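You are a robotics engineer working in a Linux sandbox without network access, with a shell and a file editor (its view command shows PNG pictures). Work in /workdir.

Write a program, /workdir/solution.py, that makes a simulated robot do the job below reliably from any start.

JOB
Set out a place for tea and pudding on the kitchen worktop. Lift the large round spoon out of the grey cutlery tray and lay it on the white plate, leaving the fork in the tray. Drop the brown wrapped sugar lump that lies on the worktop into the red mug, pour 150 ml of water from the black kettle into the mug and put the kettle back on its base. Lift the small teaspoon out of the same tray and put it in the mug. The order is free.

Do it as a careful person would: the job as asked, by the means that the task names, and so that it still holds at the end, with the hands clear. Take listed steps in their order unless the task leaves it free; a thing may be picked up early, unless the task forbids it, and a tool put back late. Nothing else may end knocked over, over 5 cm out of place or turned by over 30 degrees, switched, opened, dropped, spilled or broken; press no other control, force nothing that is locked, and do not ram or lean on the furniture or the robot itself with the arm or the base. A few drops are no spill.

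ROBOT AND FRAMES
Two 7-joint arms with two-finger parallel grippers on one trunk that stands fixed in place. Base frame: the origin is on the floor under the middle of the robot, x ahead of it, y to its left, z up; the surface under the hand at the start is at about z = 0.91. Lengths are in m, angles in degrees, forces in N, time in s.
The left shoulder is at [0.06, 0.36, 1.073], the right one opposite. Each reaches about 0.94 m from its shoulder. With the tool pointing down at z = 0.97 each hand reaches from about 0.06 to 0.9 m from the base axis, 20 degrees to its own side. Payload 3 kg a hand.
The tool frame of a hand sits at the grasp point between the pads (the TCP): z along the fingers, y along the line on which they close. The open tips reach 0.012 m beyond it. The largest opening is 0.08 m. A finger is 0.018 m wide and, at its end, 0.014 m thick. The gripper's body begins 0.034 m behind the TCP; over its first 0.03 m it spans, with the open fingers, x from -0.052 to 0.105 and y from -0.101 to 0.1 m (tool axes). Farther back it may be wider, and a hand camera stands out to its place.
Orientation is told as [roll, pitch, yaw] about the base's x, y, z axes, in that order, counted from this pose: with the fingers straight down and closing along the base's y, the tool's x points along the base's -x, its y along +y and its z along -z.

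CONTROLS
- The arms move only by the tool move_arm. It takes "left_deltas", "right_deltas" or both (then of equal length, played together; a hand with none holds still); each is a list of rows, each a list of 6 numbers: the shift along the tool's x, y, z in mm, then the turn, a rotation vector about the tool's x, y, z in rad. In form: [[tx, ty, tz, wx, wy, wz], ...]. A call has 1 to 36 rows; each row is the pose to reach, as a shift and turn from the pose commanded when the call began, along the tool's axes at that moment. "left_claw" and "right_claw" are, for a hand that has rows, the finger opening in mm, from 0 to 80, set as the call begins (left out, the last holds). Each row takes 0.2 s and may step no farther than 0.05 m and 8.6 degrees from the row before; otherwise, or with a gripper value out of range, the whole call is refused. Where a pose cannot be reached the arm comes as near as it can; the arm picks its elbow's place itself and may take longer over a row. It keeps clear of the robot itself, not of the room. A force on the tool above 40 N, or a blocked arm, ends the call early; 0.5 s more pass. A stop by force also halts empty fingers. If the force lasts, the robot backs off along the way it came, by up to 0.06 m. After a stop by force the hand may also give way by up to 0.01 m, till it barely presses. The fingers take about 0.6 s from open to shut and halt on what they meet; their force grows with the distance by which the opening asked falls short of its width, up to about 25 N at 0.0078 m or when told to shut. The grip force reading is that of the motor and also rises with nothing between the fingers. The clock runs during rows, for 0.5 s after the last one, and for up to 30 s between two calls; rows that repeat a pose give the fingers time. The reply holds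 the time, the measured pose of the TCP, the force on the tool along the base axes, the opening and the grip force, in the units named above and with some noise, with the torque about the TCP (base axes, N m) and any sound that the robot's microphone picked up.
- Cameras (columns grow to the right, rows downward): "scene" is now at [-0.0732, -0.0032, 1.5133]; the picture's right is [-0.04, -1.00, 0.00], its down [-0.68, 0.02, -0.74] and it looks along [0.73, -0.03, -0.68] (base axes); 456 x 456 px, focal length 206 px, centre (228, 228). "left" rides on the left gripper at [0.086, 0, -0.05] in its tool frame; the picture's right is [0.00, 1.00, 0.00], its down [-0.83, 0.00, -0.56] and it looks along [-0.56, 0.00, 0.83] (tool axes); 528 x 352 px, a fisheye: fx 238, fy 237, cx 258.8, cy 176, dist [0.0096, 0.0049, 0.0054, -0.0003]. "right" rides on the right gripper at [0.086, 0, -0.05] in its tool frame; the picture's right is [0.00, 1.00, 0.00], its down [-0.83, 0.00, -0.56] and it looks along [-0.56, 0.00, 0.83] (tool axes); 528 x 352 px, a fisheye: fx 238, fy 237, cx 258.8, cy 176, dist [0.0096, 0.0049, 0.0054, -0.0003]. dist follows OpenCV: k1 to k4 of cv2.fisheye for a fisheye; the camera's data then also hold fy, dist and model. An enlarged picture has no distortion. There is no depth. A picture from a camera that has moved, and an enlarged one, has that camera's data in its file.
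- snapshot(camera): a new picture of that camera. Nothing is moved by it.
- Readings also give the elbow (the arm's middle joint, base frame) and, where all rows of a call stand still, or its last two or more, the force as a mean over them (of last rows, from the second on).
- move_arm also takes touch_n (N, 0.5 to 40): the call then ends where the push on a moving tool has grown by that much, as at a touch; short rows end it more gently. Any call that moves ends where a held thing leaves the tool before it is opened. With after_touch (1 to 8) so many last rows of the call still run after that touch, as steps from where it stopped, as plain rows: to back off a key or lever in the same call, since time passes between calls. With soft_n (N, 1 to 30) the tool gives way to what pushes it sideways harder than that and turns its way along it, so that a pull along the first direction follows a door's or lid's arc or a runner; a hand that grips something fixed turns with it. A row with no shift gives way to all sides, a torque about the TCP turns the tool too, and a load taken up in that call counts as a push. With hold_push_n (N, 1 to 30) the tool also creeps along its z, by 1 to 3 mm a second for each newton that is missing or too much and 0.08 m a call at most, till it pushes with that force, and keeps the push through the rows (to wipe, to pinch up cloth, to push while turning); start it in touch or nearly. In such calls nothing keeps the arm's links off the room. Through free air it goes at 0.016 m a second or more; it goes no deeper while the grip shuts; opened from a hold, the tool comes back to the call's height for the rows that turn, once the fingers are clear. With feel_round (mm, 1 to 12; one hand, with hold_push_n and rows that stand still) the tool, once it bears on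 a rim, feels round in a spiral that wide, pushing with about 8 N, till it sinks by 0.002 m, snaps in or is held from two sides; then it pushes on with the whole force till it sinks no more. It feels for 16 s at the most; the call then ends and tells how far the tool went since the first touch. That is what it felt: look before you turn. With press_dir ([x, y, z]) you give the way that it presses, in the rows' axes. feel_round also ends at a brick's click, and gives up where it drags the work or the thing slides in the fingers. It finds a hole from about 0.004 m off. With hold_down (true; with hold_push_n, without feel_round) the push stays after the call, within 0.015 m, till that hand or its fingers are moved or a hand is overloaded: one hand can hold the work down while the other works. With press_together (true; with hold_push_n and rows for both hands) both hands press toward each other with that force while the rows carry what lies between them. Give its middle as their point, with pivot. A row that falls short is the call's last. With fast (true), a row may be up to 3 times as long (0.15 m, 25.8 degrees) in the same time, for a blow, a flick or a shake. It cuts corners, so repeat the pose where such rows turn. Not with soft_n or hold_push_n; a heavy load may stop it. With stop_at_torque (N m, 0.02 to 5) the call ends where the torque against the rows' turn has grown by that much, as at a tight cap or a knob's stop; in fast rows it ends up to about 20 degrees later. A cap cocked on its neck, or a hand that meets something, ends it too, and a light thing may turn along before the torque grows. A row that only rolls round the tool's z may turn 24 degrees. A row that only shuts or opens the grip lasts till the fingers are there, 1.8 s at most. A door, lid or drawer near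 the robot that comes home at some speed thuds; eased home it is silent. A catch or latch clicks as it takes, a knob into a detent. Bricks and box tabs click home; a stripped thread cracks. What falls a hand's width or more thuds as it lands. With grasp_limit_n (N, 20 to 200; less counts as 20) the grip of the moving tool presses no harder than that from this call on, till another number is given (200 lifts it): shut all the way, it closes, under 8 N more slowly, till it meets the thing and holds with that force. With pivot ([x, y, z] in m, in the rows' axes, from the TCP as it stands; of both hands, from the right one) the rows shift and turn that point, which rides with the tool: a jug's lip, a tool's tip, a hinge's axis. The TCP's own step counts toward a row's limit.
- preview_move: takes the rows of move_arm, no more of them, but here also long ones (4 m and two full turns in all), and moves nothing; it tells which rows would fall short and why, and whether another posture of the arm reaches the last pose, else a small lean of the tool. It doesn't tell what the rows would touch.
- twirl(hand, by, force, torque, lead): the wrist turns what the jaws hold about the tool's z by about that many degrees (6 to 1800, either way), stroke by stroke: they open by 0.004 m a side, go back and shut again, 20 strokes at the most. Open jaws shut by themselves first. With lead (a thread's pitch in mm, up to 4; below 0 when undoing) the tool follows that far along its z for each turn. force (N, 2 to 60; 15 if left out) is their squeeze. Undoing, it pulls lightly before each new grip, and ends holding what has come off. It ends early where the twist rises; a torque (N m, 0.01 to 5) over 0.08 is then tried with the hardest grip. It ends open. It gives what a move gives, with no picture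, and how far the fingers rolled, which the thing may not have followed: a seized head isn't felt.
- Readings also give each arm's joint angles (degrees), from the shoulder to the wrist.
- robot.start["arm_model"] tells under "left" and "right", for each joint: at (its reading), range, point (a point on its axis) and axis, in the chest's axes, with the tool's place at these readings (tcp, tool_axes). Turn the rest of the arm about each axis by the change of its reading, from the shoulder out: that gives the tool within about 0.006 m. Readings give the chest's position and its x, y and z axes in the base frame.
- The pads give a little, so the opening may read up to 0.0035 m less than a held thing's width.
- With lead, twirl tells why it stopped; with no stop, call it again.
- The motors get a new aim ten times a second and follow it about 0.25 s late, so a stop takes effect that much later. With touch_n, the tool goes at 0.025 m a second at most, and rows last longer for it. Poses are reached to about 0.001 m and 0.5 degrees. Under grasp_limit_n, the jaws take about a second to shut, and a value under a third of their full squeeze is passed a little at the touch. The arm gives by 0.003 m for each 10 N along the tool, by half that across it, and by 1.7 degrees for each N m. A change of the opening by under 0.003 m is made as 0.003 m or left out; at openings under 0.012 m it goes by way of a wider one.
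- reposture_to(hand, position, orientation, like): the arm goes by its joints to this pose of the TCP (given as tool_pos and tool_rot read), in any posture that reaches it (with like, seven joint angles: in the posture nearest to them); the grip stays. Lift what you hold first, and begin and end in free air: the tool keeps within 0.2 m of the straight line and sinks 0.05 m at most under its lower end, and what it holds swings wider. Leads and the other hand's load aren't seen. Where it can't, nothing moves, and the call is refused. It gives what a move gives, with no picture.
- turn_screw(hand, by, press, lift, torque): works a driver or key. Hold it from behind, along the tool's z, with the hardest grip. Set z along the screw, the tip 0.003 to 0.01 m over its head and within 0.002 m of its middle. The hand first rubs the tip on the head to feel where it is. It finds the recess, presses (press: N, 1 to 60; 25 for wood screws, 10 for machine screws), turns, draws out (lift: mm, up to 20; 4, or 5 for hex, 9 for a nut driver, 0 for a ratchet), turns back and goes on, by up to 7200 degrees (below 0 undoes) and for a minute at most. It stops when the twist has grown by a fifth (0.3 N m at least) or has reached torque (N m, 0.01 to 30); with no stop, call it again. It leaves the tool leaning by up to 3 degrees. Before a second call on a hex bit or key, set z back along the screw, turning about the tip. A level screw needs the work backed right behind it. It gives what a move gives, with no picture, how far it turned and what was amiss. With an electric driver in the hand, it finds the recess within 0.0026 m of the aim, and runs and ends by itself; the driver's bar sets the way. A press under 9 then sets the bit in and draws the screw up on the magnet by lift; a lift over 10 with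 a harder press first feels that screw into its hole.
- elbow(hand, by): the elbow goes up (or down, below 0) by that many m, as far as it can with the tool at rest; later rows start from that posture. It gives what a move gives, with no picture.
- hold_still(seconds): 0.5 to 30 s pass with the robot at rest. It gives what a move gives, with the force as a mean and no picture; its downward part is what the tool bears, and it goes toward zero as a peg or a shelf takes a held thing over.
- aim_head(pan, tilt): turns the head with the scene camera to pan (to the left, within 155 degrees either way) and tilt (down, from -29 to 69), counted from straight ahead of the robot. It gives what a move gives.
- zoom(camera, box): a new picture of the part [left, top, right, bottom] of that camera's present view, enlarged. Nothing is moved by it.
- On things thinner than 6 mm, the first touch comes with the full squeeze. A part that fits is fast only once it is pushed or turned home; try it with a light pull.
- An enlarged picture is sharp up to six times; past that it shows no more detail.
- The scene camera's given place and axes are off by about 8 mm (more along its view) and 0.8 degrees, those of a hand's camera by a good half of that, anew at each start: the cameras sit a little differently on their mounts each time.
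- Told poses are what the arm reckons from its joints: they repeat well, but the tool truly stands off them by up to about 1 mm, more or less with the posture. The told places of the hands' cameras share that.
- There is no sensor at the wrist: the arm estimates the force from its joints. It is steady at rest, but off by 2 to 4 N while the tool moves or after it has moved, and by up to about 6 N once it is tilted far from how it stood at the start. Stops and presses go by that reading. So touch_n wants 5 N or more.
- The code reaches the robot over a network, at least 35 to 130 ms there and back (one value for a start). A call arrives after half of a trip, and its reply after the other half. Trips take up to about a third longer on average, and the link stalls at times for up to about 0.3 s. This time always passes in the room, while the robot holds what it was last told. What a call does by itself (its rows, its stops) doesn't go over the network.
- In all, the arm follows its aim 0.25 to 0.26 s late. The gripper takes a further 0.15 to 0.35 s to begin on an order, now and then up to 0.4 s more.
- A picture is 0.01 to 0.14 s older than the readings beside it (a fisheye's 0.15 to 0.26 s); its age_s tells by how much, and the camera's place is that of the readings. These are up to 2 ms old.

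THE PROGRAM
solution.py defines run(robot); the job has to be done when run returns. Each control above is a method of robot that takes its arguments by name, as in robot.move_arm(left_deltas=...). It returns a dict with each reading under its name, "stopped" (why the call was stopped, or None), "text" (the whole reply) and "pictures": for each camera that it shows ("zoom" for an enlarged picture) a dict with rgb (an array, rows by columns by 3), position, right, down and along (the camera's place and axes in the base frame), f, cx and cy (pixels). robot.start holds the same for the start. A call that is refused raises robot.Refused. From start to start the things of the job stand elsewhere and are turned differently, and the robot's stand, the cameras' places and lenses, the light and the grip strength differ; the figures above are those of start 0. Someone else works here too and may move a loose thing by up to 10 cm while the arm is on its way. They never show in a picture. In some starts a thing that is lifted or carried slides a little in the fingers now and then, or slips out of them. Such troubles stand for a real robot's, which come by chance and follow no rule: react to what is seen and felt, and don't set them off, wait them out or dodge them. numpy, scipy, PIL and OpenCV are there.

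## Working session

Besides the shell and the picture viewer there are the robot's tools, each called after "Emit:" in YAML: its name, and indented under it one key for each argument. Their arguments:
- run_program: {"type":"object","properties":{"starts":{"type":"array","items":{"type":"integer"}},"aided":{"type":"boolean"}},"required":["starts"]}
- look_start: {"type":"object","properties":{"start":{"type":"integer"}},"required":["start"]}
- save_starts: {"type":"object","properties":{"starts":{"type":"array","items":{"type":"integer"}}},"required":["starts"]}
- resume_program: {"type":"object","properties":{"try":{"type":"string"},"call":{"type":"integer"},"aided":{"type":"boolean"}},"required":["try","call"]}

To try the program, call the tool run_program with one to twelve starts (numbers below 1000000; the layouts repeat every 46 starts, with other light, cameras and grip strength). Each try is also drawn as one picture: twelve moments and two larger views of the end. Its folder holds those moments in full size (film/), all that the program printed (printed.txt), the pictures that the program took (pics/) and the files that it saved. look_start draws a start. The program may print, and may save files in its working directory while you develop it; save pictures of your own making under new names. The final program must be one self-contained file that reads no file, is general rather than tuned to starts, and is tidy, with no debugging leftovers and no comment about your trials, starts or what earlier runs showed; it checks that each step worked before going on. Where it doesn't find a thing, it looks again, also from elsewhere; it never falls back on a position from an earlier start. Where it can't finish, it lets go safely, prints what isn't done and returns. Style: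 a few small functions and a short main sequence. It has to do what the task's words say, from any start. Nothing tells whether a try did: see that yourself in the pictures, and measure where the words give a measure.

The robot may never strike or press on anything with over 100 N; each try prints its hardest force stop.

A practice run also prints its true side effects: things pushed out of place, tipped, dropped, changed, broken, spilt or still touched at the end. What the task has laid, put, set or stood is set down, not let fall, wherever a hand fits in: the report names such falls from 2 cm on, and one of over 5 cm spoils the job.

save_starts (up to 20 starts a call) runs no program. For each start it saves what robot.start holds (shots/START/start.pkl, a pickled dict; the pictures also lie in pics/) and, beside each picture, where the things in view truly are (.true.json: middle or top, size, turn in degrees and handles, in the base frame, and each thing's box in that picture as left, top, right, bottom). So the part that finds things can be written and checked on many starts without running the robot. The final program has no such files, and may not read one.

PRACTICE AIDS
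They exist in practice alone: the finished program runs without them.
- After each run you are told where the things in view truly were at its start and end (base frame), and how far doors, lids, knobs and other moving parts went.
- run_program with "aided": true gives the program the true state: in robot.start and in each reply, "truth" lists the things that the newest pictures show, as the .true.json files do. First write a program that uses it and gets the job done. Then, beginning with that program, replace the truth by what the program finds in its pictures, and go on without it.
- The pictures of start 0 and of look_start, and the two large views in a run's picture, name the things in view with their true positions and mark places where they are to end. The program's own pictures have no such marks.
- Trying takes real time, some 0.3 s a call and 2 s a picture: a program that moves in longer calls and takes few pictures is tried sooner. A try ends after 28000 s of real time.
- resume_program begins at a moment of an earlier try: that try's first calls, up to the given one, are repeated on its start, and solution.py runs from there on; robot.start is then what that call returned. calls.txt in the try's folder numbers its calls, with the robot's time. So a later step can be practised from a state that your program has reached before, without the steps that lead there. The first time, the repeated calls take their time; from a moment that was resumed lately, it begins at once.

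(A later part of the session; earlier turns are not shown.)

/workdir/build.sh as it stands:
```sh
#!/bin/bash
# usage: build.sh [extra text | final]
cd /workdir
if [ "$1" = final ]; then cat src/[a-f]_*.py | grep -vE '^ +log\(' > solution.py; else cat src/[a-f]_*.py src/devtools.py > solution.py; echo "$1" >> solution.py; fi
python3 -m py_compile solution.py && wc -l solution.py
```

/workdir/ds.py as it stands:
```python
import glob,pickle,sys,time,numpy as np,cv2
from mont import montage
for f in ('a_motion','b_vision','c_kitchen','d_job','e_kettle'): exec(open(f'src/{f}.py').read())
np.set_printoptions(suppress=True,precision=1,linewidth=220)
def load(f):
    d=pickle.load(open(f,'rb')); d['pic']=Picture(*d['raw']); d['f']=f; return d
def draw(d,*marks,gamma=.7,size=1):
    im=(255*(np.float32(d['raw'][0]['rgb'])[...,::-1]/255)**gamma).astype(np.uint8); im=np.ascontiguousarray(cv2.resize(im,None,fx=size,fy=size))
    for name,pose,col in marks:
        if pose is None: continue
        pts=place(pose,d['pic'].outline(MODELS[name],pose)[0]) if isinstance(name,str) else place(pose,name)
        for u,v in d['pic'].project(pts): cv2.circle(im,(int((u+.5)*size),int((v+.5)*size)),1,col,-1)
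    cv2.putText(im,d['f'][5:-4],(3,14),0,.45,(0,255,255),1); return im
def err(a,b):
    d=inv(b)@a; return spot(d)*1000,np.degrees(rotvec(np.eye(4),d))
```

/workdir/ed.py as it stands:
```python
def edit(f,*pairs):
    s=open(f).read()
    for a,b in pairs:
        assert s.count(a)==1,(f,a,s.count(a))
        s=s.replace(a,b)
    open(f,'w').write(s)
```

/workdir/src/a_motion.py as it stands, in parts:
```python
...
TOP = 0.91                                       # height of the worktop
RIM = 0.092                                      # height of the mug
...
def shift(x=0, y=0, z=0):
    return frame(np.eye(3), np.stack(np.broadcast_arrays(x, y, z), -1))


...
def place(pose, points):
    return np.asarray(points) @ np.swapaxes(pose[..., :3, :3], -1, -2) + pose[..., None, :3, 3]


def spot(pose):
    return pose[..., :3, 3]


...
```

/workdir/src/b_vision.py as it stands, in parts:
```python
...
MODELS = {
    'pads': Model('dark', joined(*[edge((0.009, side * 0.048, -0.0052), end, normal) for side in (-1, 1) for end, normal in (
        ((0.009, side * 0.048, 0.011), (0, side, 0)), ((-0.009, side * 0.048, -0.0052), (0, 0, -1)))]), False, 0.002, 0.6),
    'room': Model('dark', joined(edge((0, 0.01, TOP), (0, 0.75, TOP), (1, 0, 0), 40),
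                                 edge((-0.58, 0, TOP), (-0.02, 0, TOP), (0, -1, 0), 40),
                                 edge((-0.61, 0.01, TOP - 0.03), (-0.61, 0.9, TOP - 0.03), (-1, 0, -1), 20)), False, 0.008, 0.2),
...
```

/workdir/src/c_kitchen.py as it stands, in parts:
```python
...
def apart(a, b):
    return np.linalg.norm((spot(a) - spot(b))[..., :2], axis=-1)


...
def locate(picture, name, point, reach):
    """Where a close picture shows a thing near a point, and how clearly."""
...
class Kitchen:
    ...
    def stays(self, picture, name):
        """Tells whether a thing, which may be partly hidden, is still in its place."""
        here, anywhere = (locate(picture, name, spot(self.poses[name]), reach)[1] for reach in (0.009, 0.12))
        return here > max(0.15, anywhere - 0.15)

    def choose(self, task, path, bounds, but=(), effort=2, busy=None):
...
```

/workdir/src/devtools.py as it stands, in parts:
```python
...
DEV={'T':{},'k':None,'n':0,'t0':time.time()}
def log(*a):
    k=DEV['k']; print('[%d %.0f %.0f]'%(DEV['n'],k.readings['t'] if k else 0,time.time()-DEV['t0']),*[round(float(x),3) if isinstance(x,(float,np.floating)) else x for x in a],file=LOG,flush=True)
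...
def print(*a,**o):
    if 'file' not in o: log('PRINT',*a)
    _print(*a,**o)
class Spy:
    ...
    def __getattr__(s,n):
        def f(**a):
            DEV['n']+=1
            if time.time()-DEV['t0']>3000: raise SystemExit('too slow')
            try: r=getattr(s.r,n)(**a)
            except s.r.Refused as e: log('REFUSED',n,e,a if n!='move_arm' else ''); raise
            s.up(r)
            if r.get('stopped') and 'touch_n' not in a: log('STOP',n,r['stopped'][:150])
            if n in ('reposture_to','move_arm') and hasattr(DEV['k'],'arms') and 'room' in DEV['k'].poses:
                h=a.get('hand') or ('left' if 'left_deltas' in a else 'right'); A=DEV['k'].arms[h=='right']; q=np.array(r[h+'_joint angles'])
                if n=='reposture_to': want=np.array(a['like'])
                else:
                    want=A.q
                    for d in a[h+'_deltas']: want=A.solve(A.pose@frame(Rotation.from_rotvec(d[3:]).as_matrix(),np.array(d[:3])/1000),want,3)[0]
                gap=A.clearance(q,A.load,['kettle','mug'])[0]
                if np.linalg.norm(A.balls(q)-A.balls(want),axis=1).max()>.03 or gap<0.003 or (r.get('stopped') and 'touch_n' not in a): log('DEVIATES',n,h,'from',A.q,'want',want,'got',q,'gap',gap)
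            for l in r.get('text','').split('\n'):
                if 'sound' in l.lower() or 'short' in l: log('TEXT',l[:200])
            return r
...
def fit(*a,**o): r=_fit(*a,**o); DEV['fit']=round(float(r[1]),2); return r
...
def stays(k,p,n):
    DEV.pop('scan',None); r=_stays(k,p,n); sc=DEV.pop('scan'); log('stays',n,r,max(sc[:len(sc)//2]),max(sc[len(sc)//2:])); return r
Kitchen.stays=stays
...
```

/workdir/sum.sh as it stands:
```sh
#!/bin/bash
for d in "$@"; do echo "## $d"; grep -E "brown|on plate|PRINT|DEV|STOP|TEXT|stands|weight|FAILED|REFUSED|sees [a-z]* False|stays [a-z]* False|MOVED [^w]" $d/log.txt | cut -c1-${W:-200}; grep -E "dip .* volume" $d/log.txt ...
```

View /workdir/mine/i1.png

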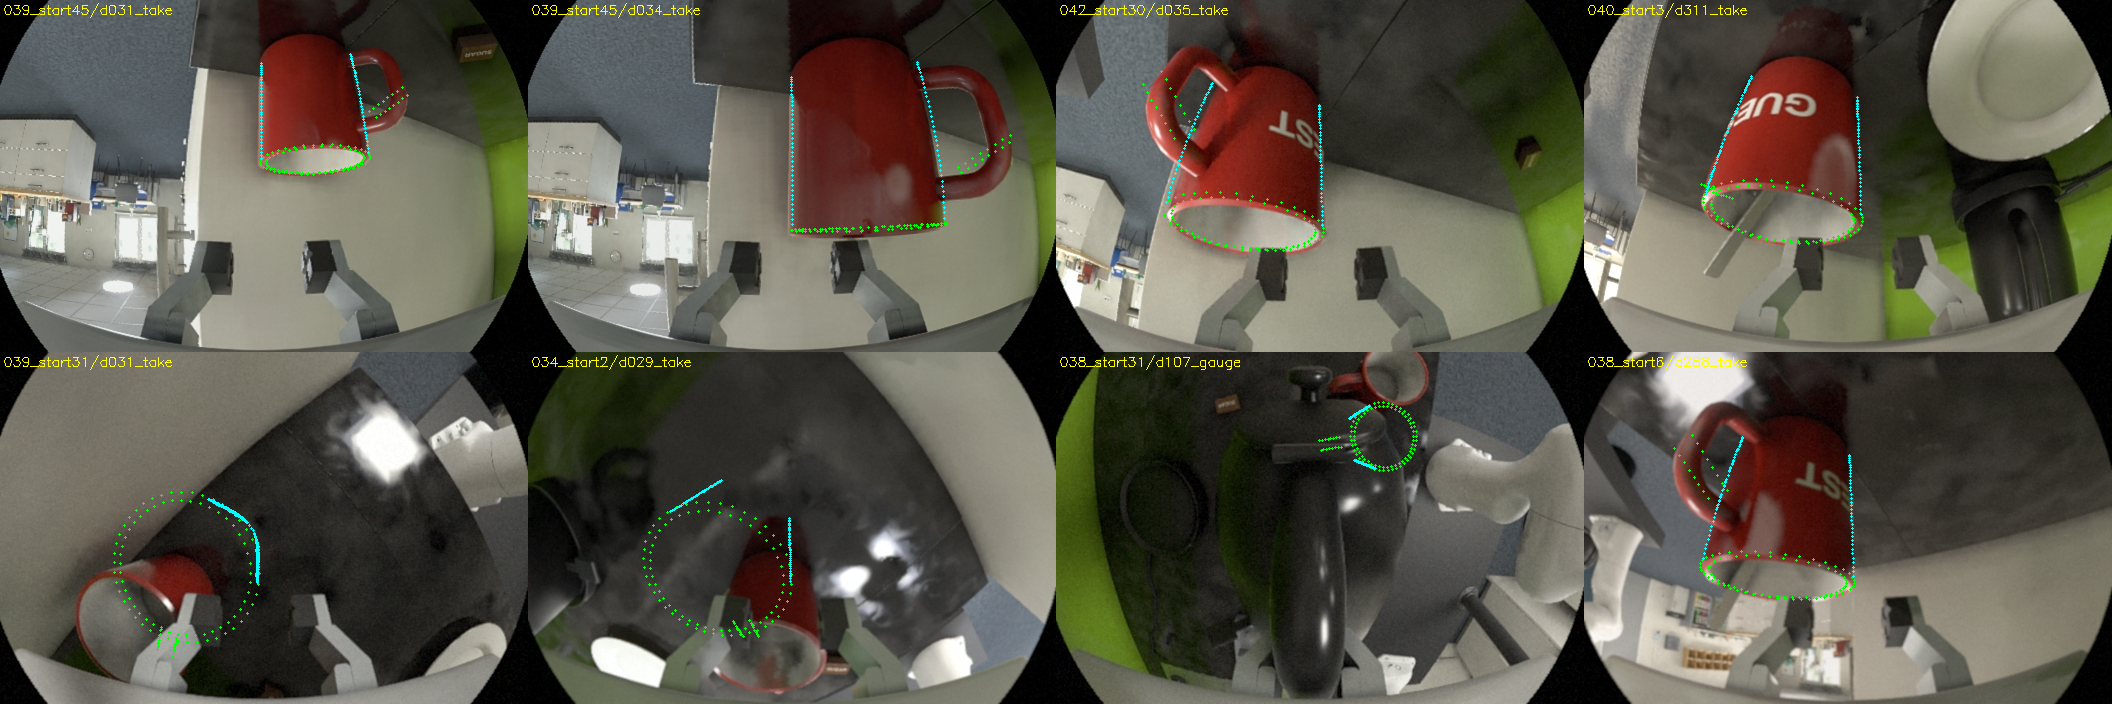

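```bash
cd /workdir; cat > /tmp/p.py <<'EOF'
from ed import edit
edit('src/c_kitchen.py',
('''        """Tells whether a thing, which may be partly hidden, is still in its place."""
        here, anywhere = (locate(picture, name, spot(self.poses[name]), reach)[1] for reach in (0.009, 0.12))
        return here > max(0.15, anywhere - 0.15)
''','''        """Tells whether a thing is still in its place. It may be partly hidden, and glare may wash the sugar's colour out."""
        if name == 'mug' and spot(picture.camera)[2] < TOP + RIM + 0.06:
            return fit([picture], 'mug body', self.poses[name], (0.005, 0.005), 0.005)[1] > 0.35
        here, anywhere = (locate(picture, name, spot(self.poses[name]), reach)[1] for reach in (0.009, 0.12))
        return here > max(0.15, anywhere - 0.15) or name == 'sugar' and anywhere < MODELS[name].least
'''))
edit('src/devtools.py',("sc=DEV.pop('scan'); log","sc=DEV.pop('scan',[DEV['fit'],-1]); log"))
EOF
PYTHONPATH=. python3 /tmp/p.py
cat > i3.py <<'EOF'
from ds import *
import re,types
for run in sorted(glob.glob('runs/03[4-9]_*')+glob.glob('runs/04*_*')):
    for l in open(run+'/log.txt'):
        if 'stays mug' not in l: continue
        n=int(l[1:].split()[0]); fs=glob.glob(run+'/d%03d_take.pkl'%n)+glob.glob(run+'/d%03d_bring.pkl'%n)
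        if not fs: continue
        d=load(fs[0]); h=spot(d['pic'].camera)[2]-TOP-RIM
        if h<.09:
            m=d['poses']['mug']; t=d['true']['mug']
            away=[fit([d['pic']],'mug body',shift(.03*np.cos(a),.03*np.sin(a))@m,(.005,.005),.005,first=100,rounds=6)[1] for a in np.arange(0,6.2,.52)] if h<.06 else [0]
            print(fs[0][5:],'h %.3f'%h,l.split()[5:],'body %.2f'%fit([d['pic']],'mug body',m,(.005,.005),.005)[1],'3cm off %.2f'%max(away),'true off %.0f'%(1000*apart(m,t)))
EOF
export OMP_NUM_THREADS=1 OPENBLAS_NUM_THREADS=1; python3 i3.py
```

```text
034_start2/d059_take.pkl h 0.065 ['True', '0.55', '0.55'] body 0.57 3cm off 0.00 true off 2
034_start2/d354_take.pkl h 0.068 ['True', '0.48', '0.48'] body 0.55 3cm off 0.00 true off 2
034_start5/d032_take.pkl h 0.045 ['True', '0.45', '0.45'] body 0.61 3cm off 0.29 true off 1
034_start5/d258_take.pkl h 0.085 ['True', '0.45', '0.45'] body 0.53 3cm off 0.00 true off 1
036_start4/d027_take.pkl h 0.076 ['True', '0.48', '0.48'] body 0.53 3cm off 0.00 true off 2
036_start4/d285_take.pkl h 0.073 ['True', '0.46', '0.46'] body 0.60 3cm off 0.00 true off 1
036_start9/d029_take.pkl h 0.085 ['True', '0.55', '0.55'] body 0.60 3cm off 0.00 true off 3
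036_start9/d305_take.pkl h 0.086 ['True', '0.52', '0.52'] body 0.57 3cm off 0.00 true off 2
037_start13/d026_take.pkl h 0.080 ['True', '0.55', '0.55'] body 0.65 3cm off 0.00 true off 1
037_start13/d370_take.pkl h 0.084 ['True', '0.54', '0.54'] body 0.63 3cm off 0.00 true off 3
037_start21/d027_take.pkl h 0.083 ['False', '0.09', '0.68'] body 0.00 3cm off 0.00 true off 51
037_start21/d048_take.pkl h 0.080 ['True', '0.53', '0.53'] body 0.56 3cm off 0.00 true off 3
037_start21/d328_take.pkl h 0.087 ['True', '0.58', '0.58'] body 0.55 3cm off 0.00 true off 3
037_start42/d312_take.pkl h 0.068 ['True', '0.43', '0.43'] body 0.58 3cm off 0.00 true off 1
038_start1/d027_take.pkl h 0.088 ['True', '0.46', '0.46'] body 0.48 3cm off 0.00 true off 2
038_start6/d030_take.pkl h 0.071 ['True', '0.48', '0.48'] body 0.64 3cm off 0.00 true off 3
038_start6/d288_take.pkl h 0.033 ['True', '0.29', '0.29'] body 0.51 3cm off 0.32 true off 2
039_start45/d031_take.pkl h 0.044 ['True', '0.33', '0.33'] body 0.57 3cm off 0.30 true off 2
039_start45/d034_take.pkl h -0.003 ['True', '0.16', '0.18'] body 0.46 3cm off 0.30 true off 2
039_start45/d057_take.pkl h 0.020 ['True', '0.23', '0.23'] body 0.56 3cm off 0.32 true off 1
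039_start45/d060_take.pkl h -0.019 ['False', '0.14', '0.19'] body 0.45 3cm off 0.28 true off 1
039_start45/d080_take.pkl h 0.012 ['True', '0.21', '0.21'] body 0.54 3cm off 0.32 true off 1
039_start45/d083_take.pkl h -0.025 ['False', '0.13', '0.16'] body 0.44 3cm off 0.32 true off 1
039_start45/d107_take.pkl h 0.024 ['True', '0.23', '0.23'] body 0.55 3cm off 0.31 true off 5
039_start45/d110_take.pkl h -0.017 ['True', '0.15', '0.18'] body 0.41 3cm off 0.32 true off 5
039_start45/d342_take.pkl h 0.060 ['True', '0.54', '0.54'] body 0.63 3cm off 0.00 true off 2
039_start45/d345_take.pkl h 0.009 ['True', '0.21', '0.21'] body 0.56 3cm off 0.30 true off 2
040_start12/d036_take.pkl h 0.036 ['True', '0.42', '0.42'] body 0.59 3cm off 0.29 true off 2
040_start17/d029_take.pkl h 0.048 ['True', '0.33', '0.33'] body 0.47 3cm off 0.31 true off 1
040_start3/d311_take.pkl h 0.041 ['True', '0.23', '0.23'] body 0.58 3cm off 0.31 true off 3
042_start27/d027_take.pkl h 0.084 ['True', '0.53', '0.53'] body 0.58 3cm off 0.00 true off 2
042_start27/d291_take.pkl h 0.084 ['True', '0.52', '0.52'] body 0.59 3cm off 0.00 true off 3
042_start30/d035_take.pkl h 0.037 ['True', '0.19', '0.22'] body 0.54 3cm off 0.36 true off 2
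042_start30/d316_take.pkl h 0.041 ['True', '0.32', '0.32'] body 0.51 3cm off 0.30 true off 2
042_start36/d029_take.pkl h 0.050 ['True', '0.4', '0.4'] body 0.54 3cm off 0.28 true off 3
042_start40/d028_take.pkl h 0.083 ['True', '0.55', '0.55'] body 0.58 3cm off 0.00 true off 3
042_start40/d394_take.pkl h 0.073 ['True', '0.49', '0.49'] body 0.60 3cm off 0.00 true off 3
```

```bash
cd /workdir; sed -i 's/(0.005, 0.005), 0.005)\[1\] > 0.35/(0.005, 0.005), 0.005)[1] > 0.37/' src/c_kitchen.py; sed -i 's/>3000: raise SystemExit/>3600: raise SystemExit/' src/devtools.py; ./build.sh ''
```

```text
1413 solution.py
```

Emit:
run_program:
  starts: [25,0,7,8,10,11,14,22]
  aided: true

```text
start 25: the program ran to its end; ended at 732 s after 403 calls; force stops 0; side effects: none; picture: runs/043_start25/film.png
truly, at the start (base frame, m): spoon middle [0.6, 0.325, 0.917], turned 0.0 degrees; side plate middle [0.56, 0.14, 0.921], turned 0.0 degrees; wrapped sugar lump middle [0.652, 0.001, 0.916], turned 5.0 degrees; mug middle [0.737, -0.217, 0.956], turned 138.0 degrees; kettle middle [0.866, 0.036, 1.03], turned -78.0 degrees; teaspoon middle [0.6, 0.415, 0.917], turned 0.0 degrees; kettle lid middle [0.861, 0.061, 1.136], turned to -0.0 degrees (shut 0.0, open 82.0); spoon tray middle [0.6, 0.38, 0.925], turned 90.0 degrees; kettle switch middle [0.78, -0.007, 0.948], turned to 0.0 degrees (shut 0.0, open 14.0); fork middle [0.6, 0.465, 0.917], turned 0.0 degrees
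truly, at the end (base frame, m): spoon middle [0.557, 0.124, 0.933], turned 74.0 degrees; side plate middle [0.56, 0.14, 0.921], turned 0.0 degrees; mug middle [0.793, -0.202, 0.956], turned 121.0 degrees; kettle middle [0.827, 0.065, 1.03], turned -177.0 degrees; kettle base top [0.86, 0.065, 0.927], turned 0.0 degrees; teaspoon middle [0.782, -0.228, 0.978], turned -23.0 degrees
truly, parts that move: kettle lid turns from 0 (shut) to 82 (open) degrees: -0 at the start, -0 to -0 on the way, -0 at the end; kettle switch turns from 0 (shut) to 14 (open) degrees: 0 at the start, 0 to 0 on the way, 0 at the end; drinks cupboard door turns from 0 (shut) to 105 (open) degrees: 0 at the start, 0 to 0 on the way, 0 at the end; plate cupboard door turns from 0 (shut) to 95 (open) degrees: 0 at the start, 0 to 0 on the way, 0 at the end; cutlery drawer slides from 0 (shut) to 420 (open) mm: 0 at the start, 0 to 0 on the way, 0 at the end; portion drawer slides from 0 (shut) to 420 (open) mm: 0 at the start, 0 to 0 on the way, 0 at the end; tap lever turns from 0 (shut) to 28 (open) degrees: -0 at the start, -0 to -0 on the way, -0 at the end; dishwasher door turns from 0 (shut) to 89 (open) degrees: 0 at the start, 0 to 0 on the way, 0 at the end
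the mug has been moved

start 0: the program ran to its end; ended at 666 s after 365 calls; force stops 0; side effects: none; picture: runs/043_start0/film.png
truly, at the start (base frame, m): spoon middle [0.6, 0.225, 0.917], turned 0.0 degrees; side plate middle [0.606, 0.036, 0.921], turned 86.0 degrees; wrapped sugar lump middle [0.443, -0.183, 0.916], turned 79.0 degrees; mug middle [0.684, -0.275, 0.956], turned 120.0 degrees; kettle middle [0.866, -0.064, 1.03], turned -78.0 degrees; teaspoon middle [0.6, 0.315, 0.917], turned 0.0 degrees; spoon tray middle [0.6, 0.28, 0.925], turned 90.0 degrees
truly, at the end (base frame, m): spoon middle [0.608, 0.048, 0.934], turned -112.0 degrees; side plate middle [0.606, 0.036, 0.921], turned 86.0 degrees; mug middle [0.689, -0.278, 0.956], turned 129.0 degrees; kettle middle [0.831, -0.024, 1.03], turned 156.0 degrees; teaspoon middle [0.696, -0.3, 0.971], turned 59.0 degrees; dishwasher power key middle [0.448, 0.493, 0.835], slid to -0.0 (shut 0.0, open 0.003); dishwasher eco key middle [0.448, 0.45, 0.835], slid to -0.0 (shut 0.0, open 0.003)
truly, parts that move: dishwasher power key slides from 0 (shut) to 3 (open) mm: -0 at the start, -0 to -0 on the way, -0 at the end; dishwasher eco key slides from 0 (shut) to 3 (open) mm: -0 at the start, -0 to -0 on the way, -0 at the end; drinks cupboard door turns from 0 (shut) to 105 (open) degrees: 0 at the start, 0 to 0 on the way, 0 at the end; kettle lid turns from 0 (shut) to 82 (open) degrees: -0 at the start, -0 to -0 on the way, -0 at the end; kettle switch turns from 0 (shut) to 14 (open) degrees: 0 at the start, 0 to 0 on the way, 0 at the end; cutlery drawer slides from 0 (shut) to 420 (open) mm: 0 at the start, 0 to 0 on the way, 0 at the end; portion drawer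 slides from 0 (shut) to 420 (open) mm: 0 at the start, 0 to 0 on the way, 0 at the end; dishwasher start key slides from 0 (shut) to 3 (open) mm: -0 at the start, -0 to -0 on the way, -0 at the end

start 7: the program ran to its end; ended at 610 s after 351 calls; force stops 0; side effects: none; picture: runs/043_start7/film.png
truly, at the start (base frame, m): spoon middle [0.65, 0.275, 0.917], turned 0.0 degrees; side plate middle [0.595, 0.065, 0.921], turned 85.0 degrees; wrapped sugar lump middle [0.807, -0.28, 0.916], turned -115.0 degrees; mug middle [0.646, -0.203, 0.956], turned -167.0 degrees; kettle middle [0.916, -0.014, 1.03], turned -78.0 degrees; teaspoon middle [0.65, 0.365, 0.917], turned 0.0 degrees; spoon tray middle [0.65, 0.33, 0.925], turned 90.0 degrees; fork middle [0.65, 0.415, 0.917], turned 0.0 degrees
truly, at the end (base frame, m): spoon middle [0.59, 0.052, 0.933], turned 72.0 degrees; side plate middle [0.595, 0.065, 0.921], turned 84.0 degrees; mug middle [0.646, -0.202, 0.956], turned -163.0 degrees; kettle middle [0.883, 0.029, 1.03], turned 145.0 degrees; kettle base top [0.91, 0.015, 0.927], turned 0.0 degrees; teaspoon middle [0.653, -0.207, 0.973], turned 59.0 degrees
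truly, parts that move: drinks cupboard door turns from 0 (shut) to 105 (open) degrees: 0 at the start, 0 to 0 on the way, 0 at the end; kettle switch turns from 0 (shut) to 14 (open) degrees: 0 at the start, 0 to 0 on the way, 0 at the end; kettle lid turns from 0 (shut) to 82 (open) degrees: -0 at the start, -0 to -0 on the way, -0 at the end; cutlery drawer slides from 0 (shut) to 420 (open) mm: 0 at the start, 0 to 0 on the way, 0 at the end; portion drawer slides from 0 (shut) to 420 (open) mm: 0 at the start, 0 to 0 on the way, 0 at the end; dishwasher start key slides from 0 (shut) to 3 (open) mm: -0 at the start, -0 to -0 on the way, -0 at the end; dishwasher rinse key slides from 0 (shut) to 3 (open) mm: -0 at the start, -0 to -0 on the way, -0 at the end; dishwasher quick key slides from 0 (shut) to 3 (open) mm: -0 at the start, -0 to -0 on the way, -0 at the end

start 8: the program ran to its end; ended at 728 s after 402 calls; force stops 0; side effects: none; picture: runs/043_start8/film.png
truly, at the start (base frame, m): spoon middle [0.55, 0.225, 0.917], turned 0.0 degrees; side plate middle [0.519, -0.031, 0.921], turned 71.0 degrees; wrapped sugar lump middle [0.582, -0.193, 0.916], turned -134.0 degrees; mug middle [0.619, -0.328, 0.956], turned -137.0 degrees; kettle middle [0.816, -0.064, 1.03], turned -78.0 degrees; teaspoon middle [0.55, 0.315, 0.917], turned 0.0 degrees; kettle lid middle [0.811, -0.039, 1.136], turned to -0.0 degrees (shut 0.0, open 82.0); spoon tray middle [0.55, 0.28, 0.925], turned 90.0 degrees; kettle switch middle [0.73, -0.107, 0.948], turned to 0.0 degrees (shut 0.0, open 14.0); fork middle [0.55, 0.365, 0.917], turned 0.0 degrees; kettle base middle [0.81, -0.035, 0.921], turned -78.0 degrees
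truly, at the end (base frame, m): spoon middle [0.518, -0.021, 0.934], turned -100.0 degrees; side plate middle [0.519, -0.031, 0.921], turned 71.0 degrees; mug middle [0.62, -0.328, 0.956], turned -136.0 degrees; kettle middle [0.78, -0.022, 1.03], turned 160.0 degrees; dishwasher power key middle [0.398, 0.493, 0.835], slid to -0.0 (shut 0.0, open 0.003); dishwasher eco key middle [0.398, 0.45, 0.835], slid to -0.0 (shut 0.0, open 0.003); fork middle [0.55, 0.365, 0.917], turned 0.0 degrees; dishwasher rinse key middle [0.398, 0.374, 0.835], slid to -0.0 (shut 0.0, open 0.003)
truly, parts that move: kettle lid turns from 0 (shut) to 82 (open) degrees: -0 at the start, -0 to -0 on the way, -0 at the end; kettle switch turns from 0 (shut) to 14 (open) degrees: 0 at the start, 0 to 0 on the way, 0 at the end; drinks cupboard door turns from 0 (shut) to 105 (open) degrees: 0 at the start, 0 to 0 on the way, 0 at the end; dishwasher power key slides from 0 (shut) to 3 (open) mm: -0 at the start, -0 to -0 on the way, -0 at the end; dishwasher eco key slides from 0 (shut) to 3 (open) mm: -0 at the start, -0 to -0 on the way, -0 at the end; dishwasher rinse key slides from 0 (shut) to 3 (open) mm: -0 at the start, -0 to -0 on the way, -0 at the end; plate cupboard door turns from 0 (shut) to 95 (open) degrees: 0 at the start, 0 to 0 on the way, 0 at the end; cutlery drawer slides from 0 (shut) to 420 (open) mm: 0 at the start, 0 to 0 on the way, 0 at the end
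stopped in row 4 (right hand): the held thing left the tool; the commanded pose is now the measured one

start 10: the program ran to its end; ended at 636 s after 357 calls; force stops 0; side effects: none; picture: runs/043_start10/film.png
truly, at the start (base frame, m): spoon middle [0.6, 0.225, 0.917], turned 0.0 degrees; side plate middle [0.507, -0.014, 0.921], turned -173.0 degrees; wrapped sugar lump middle [0.487, -0.281, 0.916], turned 178.0 degrees; mug middle [0.733, -0.286, 0.956], turned -135.0 degrees; kettle middle [0.866, -0.064, 1.03], turned -78.0 degrees; teaspoon middle [0.6, 0.315, 0.917], turned 0.0 degrees; kettle lid middle [0.861, -0.039, 1.136], turned to -0.0 degrees (shut 0.0, open 82.0); kettle switch middle [0.78, -0.107, 0.948], turned to 0.0 degrees (shut 0.0, open 14.0)
truly, at the end (base frame, m): spoon middle [0.51, -0.003, 0.934], turned -114.0 degrees; side plate middle [0.507, -0.014, 0.921], turned -173.0 degrees; mug middle [0.733, -0.283, 0.956], turned -136.0 degrees; kettle middle [0.828, -0.027, 1.03], turned 170.0 degrees; kettle base top [0.86, -0.035, 0.927], turned 0.0 degrees; teaspoon middle [0.748, -0.279, 0.971], turned 89.0 degrees
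truly, parts that move: kettle lid turns from 0 (shut) to 82 (open) degrees: -0 at the start, -0 to -0 on the way, -0 at the end; kettle switch turns from 0 (shut) to 14 (open) degrees: 0 at the start, 0 to 0 on the way, 0 at the end; drinks cupboard door turns from 0 (shut) to 105 (open) degrees: 0 at the start, 0 to 0 on the way, 0 at the end; plate cupboard door turns from 0 (shut) to 95 (open) degrees: 0 at the start, 0 to 0 on the way, 0 at the end; cutlery drawer slides from 0 (shut) to 420 (open) mm: 0 at the start, 0 to 0 on the way, 0 at the end; portion drawer slides from 0 (shut) to 420 (open) mm: 0 at the start, 0 to 0 on the way, 0 at the end; dishwasher start key slides from 0 (shut) to 3 (open) mm: -0 at the start, -0 to -0 on the way, -0 at the end; dishwasher rinse key slides from 0 (shut) to 3 (open) mm: -0 at the start, -0 to -0 on the way, -0 at the end

start 11: the program ran to its end; ended at 725 s after 411 calls; force stops 0; side effects: spilled 5 ml or g; something was spilt; picture: runs/043_start11/film.png
truly, at the start (base frame, m): spoon middle [0.6, 0.225, 0.917], turned 0.0 degrees; side plate middle [0.587, 0.025, 0.921], turned -13.0 degrees; wrapped sugar lump middle [0.659, -0.228, 0.916], turned 178.0 degrees; mug middle [0.542, -0.3, 0.956], turned 27.0 degrees; kettle middle [0.866, -0.064, 1.03], turned -78.0 degrees; teaspoon middle [0.6, 0.315, 0.917], turned 0.0 degrees; spoon tray middle [0.6, 0.28, 0.925], turned 90.0 degrees; kettle lid middle [0.861, -0.039, 1.136], turned to -0.0 degrees (shut 0.0, open 82.0); kettle switch middle [0.78, -0.107, 0.948], turned to 0.0 degrees (shut 0.0, open 14.0); fork middle [0.6, 0.365, 0.917], turned 0.0 degrees
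truly, at the end (base frame, m): spoon middle [0.59, 0.032, 0.934], turned -107.0 degrees; side plate middle [0.587, 0.025, 0.921], turned -13.0 degrees; mug middle [0.629, -0.285, 0.956], turned 27.0 degrees; kettle middle [0.827, -0.025, 1.03], turned 162.0 degrees; teaspoon middle [0.61, -0.302, 0.971], turned 75.0 degrees
truly, parts that move: kettle lid turns from 0 (shut) to 82 (open) degrees: -0 at the start, -0 to -0 on the way, -0 at the end; kettle switch turns from 0 (shut) to 14 (open) degrees: 0 at the start, 0 to 0 on the way, 0 at the end; drinks cupboard door turns from 0 (shut) to 105 (open) degrees: 0 at the start, 0 to 0 on the way, 0 at the end; cutlery drawer slides from 0 (shut) to 420 (open) mm: 0 at the start, 0 to 0 on the way, 0 at the end; portion drawer slides from 0 (shut) to 420 (open) mm: 0 at the start, 0 to 0 on the way, 0 at the end; dishwasher start key slides from 0 (shut) to 3 (open) mm: -0 at the start, -0 to -0 on the way, -0 at the end; dishwasher rinse key slides from 0 (shut) to 3 (open) mm: -0 at the start, -0 to -0 on the way, -0 at the end; dishwasher quick key slides from 0 (shut) to 3 (open) mm: -0 at the start, -0 to -0 on the way, -0 at the end
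the mug has been moved
stopped in row 4 (left hand): the held thing left the tool; the commanded pose is now the measured one

start 14: the program ran to its end; ended at 761 s after 442 calls; force stops 0; side effects: none; picture: runs/043_start14/film.png
truly, at the start (base frame, m): spoon middle [0.5, 0.125, 0.917], turned 0.0 degrees; side plate middle [0.46, -0.06, 0.921], turned 0.0 degrees; wrapped sugar lump middle [0.531, -0.247, 0.916], turned -62.0 degrees; mug middle [0.385, -0.247, 0.956], turned -12.0 degrees; kettle middle [0.766, -0.164, 1.03], turned -78.0 degrees; teaspoon middle [0.5, 0.215, 0.917], turned 0.0 degrees; spoon tray middle [0.5, 0.18, 0.925], turned 90.0 degrees; fork middle [0.5, 0.265, 0.917], turned 0.0 degrees; kettle lid middle [0.761, -0.139, 1.136], turned to -0.0 degrees (shut 0.0, open 82.0); kettle cord middle [0.847, 0.234, 0.945]
truly, at the end (base frame, m): spoon middle [0.451, -0.068, 0.934], turned 71.0 degrees; side plate middle [0.46, -0.06, 0.921], turned 0.0 degrees; mug middle [0.381, -0.241, 0.956], turned -13.0 degrees; kettle middle [0.73, -0.12, 1.03], turned 153.0 degrees; kettle base top [0.76, -0.135, 0.927], turned 0.0 degrees; teaspoon middle [0.499, 0.205, 0.917], turned 0.0 degrees; tap lever middle [0.723, 0.526, 1.064], turned to -0.0 degrees (shut 0.0, open 28.0); kettle lid middle [0.753, -0.131, 1.136], turned to -0.0 degrees (shut 0.0, open 82.0)
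truly, parts that move: kettle lid turns from 0 (shut) to 82 (open) degrees: -0 at the start, -0 to -0 on the way, -0 at the end; tap lever turns from 0 (shut) to 28 (open) degrees: -0 at the start, -0 to -0 on the way, -0 at the end; kettle switch turns from 0 (shut) to 14 (open) degrees: 0 at the start, 0 to 0 on the way, 0 at the end; cutlery drawer slides from 0 (shut) to 420 (open) mm: 0 at the start, 0 to 0 on the way, 0 at the end; portion drawer slides from 0 (shut) to 420 (open) mm: 0 at the start, 0 to 0 on the way, 0 at the end; dishwasher door turns from 0 (shut) to 89 (open) degrees: 0 at the start, 0 to 0 on the way, 0 at the end
stopped in row 6 (right hand): the held thing left the tool; the commanded pose is now the measured one
the fingers missed the teaspoon
the fingers missed the teaspoon
the fingers missed the teaspoon
the fingers missed the teaspoon
not done: stand teaspoon

start 22: the program ran to its end; ended at 622 s after 346 calls; force stops 0; side effects: none; picture: runs/043_start22/film.png
truly, at the start (base frame, m): spoon middle [0.55, 0.175, 0.917], turned 0.0 degrees; side plate middle [0.551, -0.02, 0.921], turned -120.0 degrees; wrapped sugar lump middle [0.642, -0.229, 0.916], turned -38.0 degrees; mug middle [0.434, -0.343, 0.956], turned 106.0 degrees; kettle middle [0.816, -0.114, 1.03], turned -78.0 degrees; teaspoon middle [0.55, 0.265, 0.917], turned 0.0 degrees; spoon tray middle [0.55, 0.23, 0.925], turned 90.0 degrees; kettle lid middle [0.811, -0.089, 1.136], turned to -0.0 degrees (shut 0.0, open 82.0); fork middle [0.55, 0.315, 0.917], turned 0.0 degrees
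truly, at the end (base frame, m): spoon middle [0.546, -0.011, 0.934], turned -63.0 degrees; side plate middle [0.551, -0.02, 0.921], turned -120.0 degrees; mug middle [0.435, -0.34, 0.956], turned 107.0 degrees; kettle middle [0.777, -0.078, 1.03], turned 167.0 degrees; teaspoon middle [0.43, -0.352, 0.972], turned -35.0 degrees
truly, parts that move: kettle lid turns from 0 (shut) to 82 (open) degrees: -0 at the start, -0 to -0 on the way, -0 at the end; kettle switch turns from 0 (shut) to 14 (open) degrees: 0 at the start, 0 to 0 on the way, 0 at the end; cutlery drawer slides from 0 (shut) to 420 (open) mm: 0 at the start, 0 to 0 on the way, 0 at the end; portion drawer slides from 0 (shut) to 420 (open) mm: 0 at the start, 0 to 0 on the way, 0 at the end; tap lever turns from 0 (shut) to 28 (open) degrees: -0 at the start, -0 to -0 on the way, -0 at the end; dishwasher rinse key slides from 0 (shut) to 3 (open) mm: -0 at the start, -0 to -0 on the way, -0 at the end; dishwasher quick key slides from 0 (shut) to 3 (open) mm: -0 at the start, -0 to -0 on the way, -0 at the end; dishwasher start key slides from 0 (shut) to 3 (open) mm: -0 at the start, -0 to -0 on the way, -0 at the end
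```

```bash
cd /workdir; W=170 ./sum.sh runs/043*{11,14,8,25} | grep -v "MOVED teaspoon"; for s in 0 7 10 22; do W=100 ./sum.sh runs/043*t$s | grep -v "MOVED teaspoon" | tr '\n' ' '; echo; done
```

```text
## runs/043_start11
[29 42 53] MOVED mug [0.542, -0.3, 0.956] [0.636, -0.288, 0.956] 27.0 24.0 tool at 0.15
[31 46 56] stays mug False 0.1 0.28
[31 46 56] PRINT the mug has been moved
[134 243 261] weight 0.0 -12.0
[234 408 1151] stands [-2.   0.3  1.3] [-0.3 -1.  -0.2]
[280 486 1244] brown 0.193
[305 530 1301] STOP move_arm stopped in row 4 (left hand): the held thing left the tool; the commanded pose is now the measured one
[305 530 1301] DEVIATES move_arm left from [  15.2    0.3  -10.1  147.7   -3.3   17.5 -171.4] want [ 41.9  31.8  11.3  70.4  -5.9  77.9 -58.4] got [  15.2   -6.2   -8.9  
[305 532 1301] PRINT stopped in row 4 (left hand): the held thing left the tool; the commanded pose is now the measured one
[409 720 1524] on plate 0.818 0.009
75.5/3.5:0 79.0/3.5:0 82.5/3.5:0 86.0/3.5:0 89.5/3.5:8 92.2/6.0:43 93.1/5.9:81 93.8/5.7:113 94.0/5.0:132 93.8/4.4:145 93.3/3.5:150 
## runs/043_start14
[92 180 213] weight 0.1 -9.9
[184 332 1006] stands [-1.3 -0.8  0.8] [-0.2 -0.6  0.4]
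[223 396 1087] brown 0.234
[247 439 1140] STOP move_arm stopped in row 6 (right hand): the held thing left the tool; the commanded pose is now the measured one
[247 439 1140] DEVIATES move_arm right from [  46.3   32.2   12.9   97.2  -28.3   46.1 -103.8] want [  31.7  -38.2   -8.1  150.4   -5.4   66.9 -186.3] got [  42.2   21.7 
[247 442 1140] PRINT stopped in row 6 (right hand): the held thing left the tool; the commanded pose is now the measured one
[276 488 1201] DEVIATES move_arm right from [  48.6   26.9   10.1  101.   -21.5   47.6 -108. ] want [  48.4   30.4    9.3  100.9  -22.7   44.1 -107.5] got [  48.5   27.3 
[278 494 1204] PRINT the fingers missed the teaspoon
[308 538 1259] DEVIATES move_arm right from [  48.4   26.6   10.3  101.8  -23.5   46.4 -106.5] want [  48.3   30.4    9.5  101.1  -24.6   43.5 -106.2] got [  48.3   27.1 
[310 543 1262] PRINT the fingers missed the teaspoon
[338 592 1330] DEVIATES move_arm right from [  44.3   27.1   15.1  101.4  -26.8   47.7 -104.6] want [  44.4   30.6   14.   101.2  -28.6   44.1 -103.7] got [  44.3   27.7 
[340 598 1332] PRINT the fingers missed the teaspoon
[370 643 1388] DEVIATES move_arm right from [  49.2   27.6    8.8   99.4  -17.1   48.9 -111.8] want [  49.2   31.     8.1   99.4  -18.2   45.5 -111.1] got [  49.1   28.1 
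[372 648 1391] PRINT the fingers missed the teaspoon
[377 656 1399] === FAILED stand_teaspoon real 312s
[377 656 1399] PRINT not done: stand teaspoon
[401 690 1444] MOVED mug [0.385, -0.245, 0.958] [0.381, -0.241, 0.956] -14.0 -13.0 tool at 0.052
[440 756 1514] on plate 0.731 0.015
75.5/3.5:0 79.0/3.5:0 82.5/3.5:0 86.0/3.5:0 89.5/3.5:2 93.0/3.5:55 92.8/1.9:85 94.0/2.3:117 93.9/1.4:141 92.9/-0.3:150 
## runs/043_start8
[117 231 239] weight 2.3 -11.2
[209 384 1071] stands [-0.3  0.2  1.4] [-0.2 -0.2  0.1]
[254 462 1163] brown 0.271
[284 513 1224] STOP move_arm stopped in row 4 (right hand): the held thing left the tool; the commanded pose is now the measured one
[284 513 1224] DEVIATES move_arm right from [  56.1   55.6    5.2   55.8  -18.3   62.5 -113.7] want [  28.3  -24.1   -5.   139.5   -2.4   65.5 -182.2] got [  55.    50.2 
[284 515 1224] PRINT stopped in row 4 (right hand): the held thing left the tool; the commanded pose is now the measured one
[400 723 1597] on plate 0.894 0.012
75.5/3.5:0 79.0/3.5:0 82.5/3.5:0 86.0/3.5:0 89.5/3.5:13 91.8/5.5:51 92.6/5.2:81 93.8/5.7:117 93.5/4.4:139 92.7/3.0:147 
## runs/043_start25
[31 44 49] MOVED mug [0.737, -0.217, 0.956] [0.806, -0.195, 0.956] 138.0 135.0 tool at 0.082
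[33 48 51] stays mug False 0.13 0.61
[33 48 51] PRINT the mug has been moved
[63 100 107] DEVIATES move_arm right from [  50.6   49.3  -49.2   80.7   34.4   44.5 -170.2] want [ 120.    30.   -81.8  128.7   20.6   33.4 -141.9] got [ 119.6   30.3  -
[66 107 111] DEVIATES move_arm right from [ 119.6   30.3  -81.6  128.3   21.3   33.6 -142.5] want [ 118.8   30.7  -80.4  128.9   21.8   32.5 -142.5] got [ 119.2   30.7  -
[67 109 111] DEVIATES move_arm right from [ 119.2   30.7  -80.8  128.7   21.3   33.  -141.9] want [ 119.3   30.6  -80.9  128.7   21.2   33.2 -142. ] got [ 119.2   30.6  -
[68 110 113] DEVIATES move_arm right from [ 119.2   30.6  -80.8  128.7   21.3   33.  -142. ] want [ 119.1   30.6  -80.8  128.7   21.3   33.  -142. ] got [ 119.1   30.6  -
[69 112 114] DEVIATES move_arm right from [ 119.1   30.6  -80.8  128.7   21.3   33.  -142. ] want [ 140.8   32.1 -102.9  127.3   18.7   46.1 -140.3] got [ 141.1   32.1 -1
[88 152 142] REFUSED reposture_to it found no way there; nothing moved {'hand': 'right', 'position': [0.34391283949042606, -0.2412229461757247, 1.6614796223770358], 'orie
[155 289 279] weight -3.7 -17.2
[247 440 1076] stands [-1.9 -0.6  0.6] [ 0.3 -0.7  0.3]
[291 515 1160] brown 0.273
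[401 727 1428] on plate 0.796 0.019
75.5/3.5:0 79.0/3.5:0 82.5/3.5:0 86.0/3.5:0 89.5/3.5:17 91.6/5.1:60 92.0/4.4:88 93.3/5.0:122 92.8/3.6:137 92.6/3.0:149 
## runs/043_start0 [109 206 226] weight 0.9 -10.8 [209 374 1063] stands [ 0.1 -0.2  1. ] [ 0.  -0.4  0.1] [258 462 1165] brown 0.238 [363 661 1410] on plate 0.782 0.014 75.5/3.5:0 79.0/3.5:0 82.5/3.5:0 86.0/3.5:0 89.5/3.5:0 93.0/3.5:30 94.2/3.9:68 95.0/3.7:98 96.1/4.1:128 95.5/2.6:143 95.0/1.7:154  
## runs/043_start7 [93 170 184] REFUSED reposture_to it found no way there; nothing moved {'hand': 'right', 'position': [107 192 206] weight -0.6 -12.2 [199 341 1020] stands [-3.5 -2.3  0.4] [-0.1 -1.1  0.3] [245 417 1102] brown 0.225 [350 607 1337] on plate 0.758 0.018 75.5/3.5:0 79.0/3.5:0 82.5/3.5:0 86.0/3.5:0 89.5/3.5:19 91.5/5.0:56 92.2/4.7:90 93.2/4.8:124 92.6/3.3:141 92.0/2.3:150  
## runs/043_start10 [95 176 188] DEVIATES reposture_to right from [  7.1 -38.5  -6.1  83.7  27.7 104.7 -33.9] want [ -1. [112 208 222] weight 0.5 -11.1 [204 358 1010] stands [-0.8 -0.5  1.1] [ 0.  -0.3  0.2] [252 440 1098] brown 0.231 [355 631 1337] on plate 0.75 0.013 75.5/3.5:0 79.0/3.5:0 82.5/3.5:0 86.0/3.5:0 89.5/3.5:6 92.3/6.2:43 93.1/5.9:73 94.3/6.4:109 94.4/5.6:137 93.4/3.7:147  
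## runs/043_start22 [101 194 223] weight 0.3 -10.8 [201 360 1051] stands [-1.1 -1.4  0.9] [-0.1 -0.8  0.3] [245 438 1138] brown 0.146 [331 597 1366] stays plate False 0.36 0.7 [344 618 1390] on plate 0.691 0.011 75.5/3.5:0 79.0/3.5:0 82.5/3.5:0 86.0/3.5:0 89.5/3.5:0 93.0/3.5:17 95.1/5.1:51 96.1/5.2:88 96.8/5.0:118 96.8/4.1:139 96.1/2.9:152  
```

```bash
cd /workdir; awk '/DONE drop_sugar/{f=1} f' runs/043_start14/log.txt | cut -c1-230 | head -48
```

```text
[223 396 1087] === DONE drop_sugar real 59s
[227 400 1093] survey [0.9, 0.72, 0.3, 0.78] plate [-5.4  2.4 -0. ] tray [-6.7 -0.3 -0. ] sugar NONE mug [0.2 1.7 0. ] kettle [2.7 0.4 0. ]
[231 408 1101] sees teaspoon True [0.91, 0.87, 0.78, 0.73] err [-1.   0.1 -1.9] rot [ 0.   0.  -0.4]
[231 408 1101] sees tray True [0.6] err [-0.9 -1.1  0. ] rot [  0.    0.  178.2]
[231 408 1106] choose handle the teaspoon right [-0.06, 1.31] [-0.04, 0.0, 15.68, 19.25, 74.34, -0.02, -0.05, 0.05] 4s
[240 427 1123] stays teaspoon True 0.95 0.95
[243 431 1128] stays teaspoon True 0.96 0.96
[245 438 1134] touch True short by [-2.3 -0.3  9.5] z 0.929
[246 439 1136] grip right 0.0088
[246 439 1137] choose carry the teaspoon on right [1.52] [33.88, 70.0, -0.02, -0.07, 0.06] 1s
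[247 439 1140] STOP move_arm stopped in row 6 (right hand): the held thing left the tool; the commanded pose is now the measured one
[247 439 1140] DEVIATES move_arm right from [  46.3   32.2   12.9   97.2  -28.3   46.1 -103.8] want [  31.7  -38.2   -8.1  150.4   -5.4   66.9 -186.3] got [  42.2   21.7   15.6  104.5  -24.4   48.5 -109.9] gap 0.07
[247 442 1140] PRINT stopped in row 6 (right hand): the held thing left the tool; the commanded pose is now the measured one
[252 449 1149] sees mug True [0.77] err [-1.6  1.5  0. ] rot [ 0.   0.  -0.6]
[252 449 1149] rim 0.489 1.966 270
[257 455 1157] survey [0.9, 0.72, 0.32, 0.77] plate [-5.4  2.4 -0. ] tray [-0.9 -1.1  0. ] sugar NONE mug [-1.6  1.5  0. ] kettle [2.7 0.4 0. ]
[262 464 1169] sees teaspoon True [0.92, 0.89, 0.76, 0.73] err [-2.2 -0.2 -0.9] rot [ 0.   0.  -0.6]
[262 464 1169] sees tray True [0.69] err [-1.8 -0.6  0. ] rot [ 0.   0.  -1.2]
[262 464 1173] choose handle the teaspoon right [-0.06, 1.22] [-0.04, -0.01, 13.02, 19.05, 72.52, 0.07, 0.07, 0.03] 3s
[272 484 1193] stays teaspoon True 0.97 0.97
[275 488 1198] stays teaspoon True 0.84 0.84
[276 488 1201] DEVIATES move_arm right from [  48.6   26.9   10.1  101.   -21.5   47.6 -108. ] want [  48.4   30.4    9.3  100.9  -22.7   44.1 -107.5] got [  48.5   27.3   10.1  100.9  -21.7   47.4 -107.8] gap 0.033
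[277 492 1202] touch True short by [-7.8  0.5 30.4] z 0.951
[278 494 1204] grip right 0.0
[278 494 1204] PRINT the fingers missed the teaspoon
[283 501 1213] sees mug True [0.74] err [-0.8  1.8  0. ] rot [ 0.   0.  -0.6]
[283 501 1213] rim 0.886 1.879 242
[288 507 1221] survey [0.9, 0.73, 0.32, 0.77] plate [-5.4  2.4 -0. ] tray [-1.8 -0.6  0. ] sugar NONE mug [-0.8  1.8  0. ] kettle [2.7 0.4 0. ]
[294 516 1231] sees teaspoon True [0.91, 0.84, 0.77, 0.74] err [-1.3 -0.2 -1.1] rot [ 0.   0.  -0.4]
[294 516 1231] sees tray True [0.72] err [ 0.1 -0.1  0. ] rot [ 0.   0.  -0.3]
[294 516 1234] choose handle the teaspoon right [-0.06, 1.25] [-0.04, -0.01, 14.29, 35.06, 74.21, 0.0, -0.0, 0.02] 3s
[304 534 1251] stays teaspoon True 0.96 0.96
[307 538 1256] stays teaspoon True 0.84 0.84
[308 538 1259] DEVIATES move_arm right from [  48.4   26.6   10.3  101.8  -23.5   46.4 -106.5] want [  48.3   30.4    9.5  101.1  -24.6   43.5 -106.2] got [  48.3   27.1   10.2  101.6  -23.6   46.2 -106.5] gap 0.032
[309 542 1260] touch True short by [-7.2 -0.3 30.7] z 0.951
[310 543 1262] grip right 0.0
[310 543 1262] PRINT the fingers missed the teaspoon
[316 553 1273] sees mug True [0.73] err [0.8 1.5 0. ] rot [ 0.   0.  -0.8]
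[316 553 1273] rim 1.232 2.0 268
[320 557 1278] survey [0.9, 0.73, 0.3, 0.77] plate [-5.4  2.4 -0. ] tray [-0.9 -0.1  0. ] sugar NONE mug [0.8 1.5 0. ] kettle [2.7 0.4 0. ]
[325 566 1289] sees teaspoon True [0.94, 0.87, 0.78, 0.75] err [-1.2 -0.5 -0.4] rot [ 0.   0.  -0.5]
[325 566 1289] sees tray True [0.7] err [-1.4 -1.   0. ] rot [ 0.   0.  -0.9]
[325 566 1300] choose handle the teaspoon right [-0.06, 1.18, -0.06, 1.25] [-0.04, -0.01, 14.9, 23.25, 71.97, 0.0, -0.04, 0.01] 11s
[334 589 1321] stays teaspoon True 0.96 0.96
[337 592 1327] stays teaspoon True 0.87 0.87
[338 592 1330] DEVIATES move_arm right from [  44.3   27.1   15.1  101.4  -26.8   47.7 -104.6] want [  44.4   30.6   14.   101.2  -28.6   44.1 -103.7] got [  44.3   27.7   15.   101.1  -27.    47.5 -104.4] gap 0.031
[339 596 1331] touch True short by [-7.3  0.5 29.9] z 0.951
[340 598 1332] grip right 0.0
```

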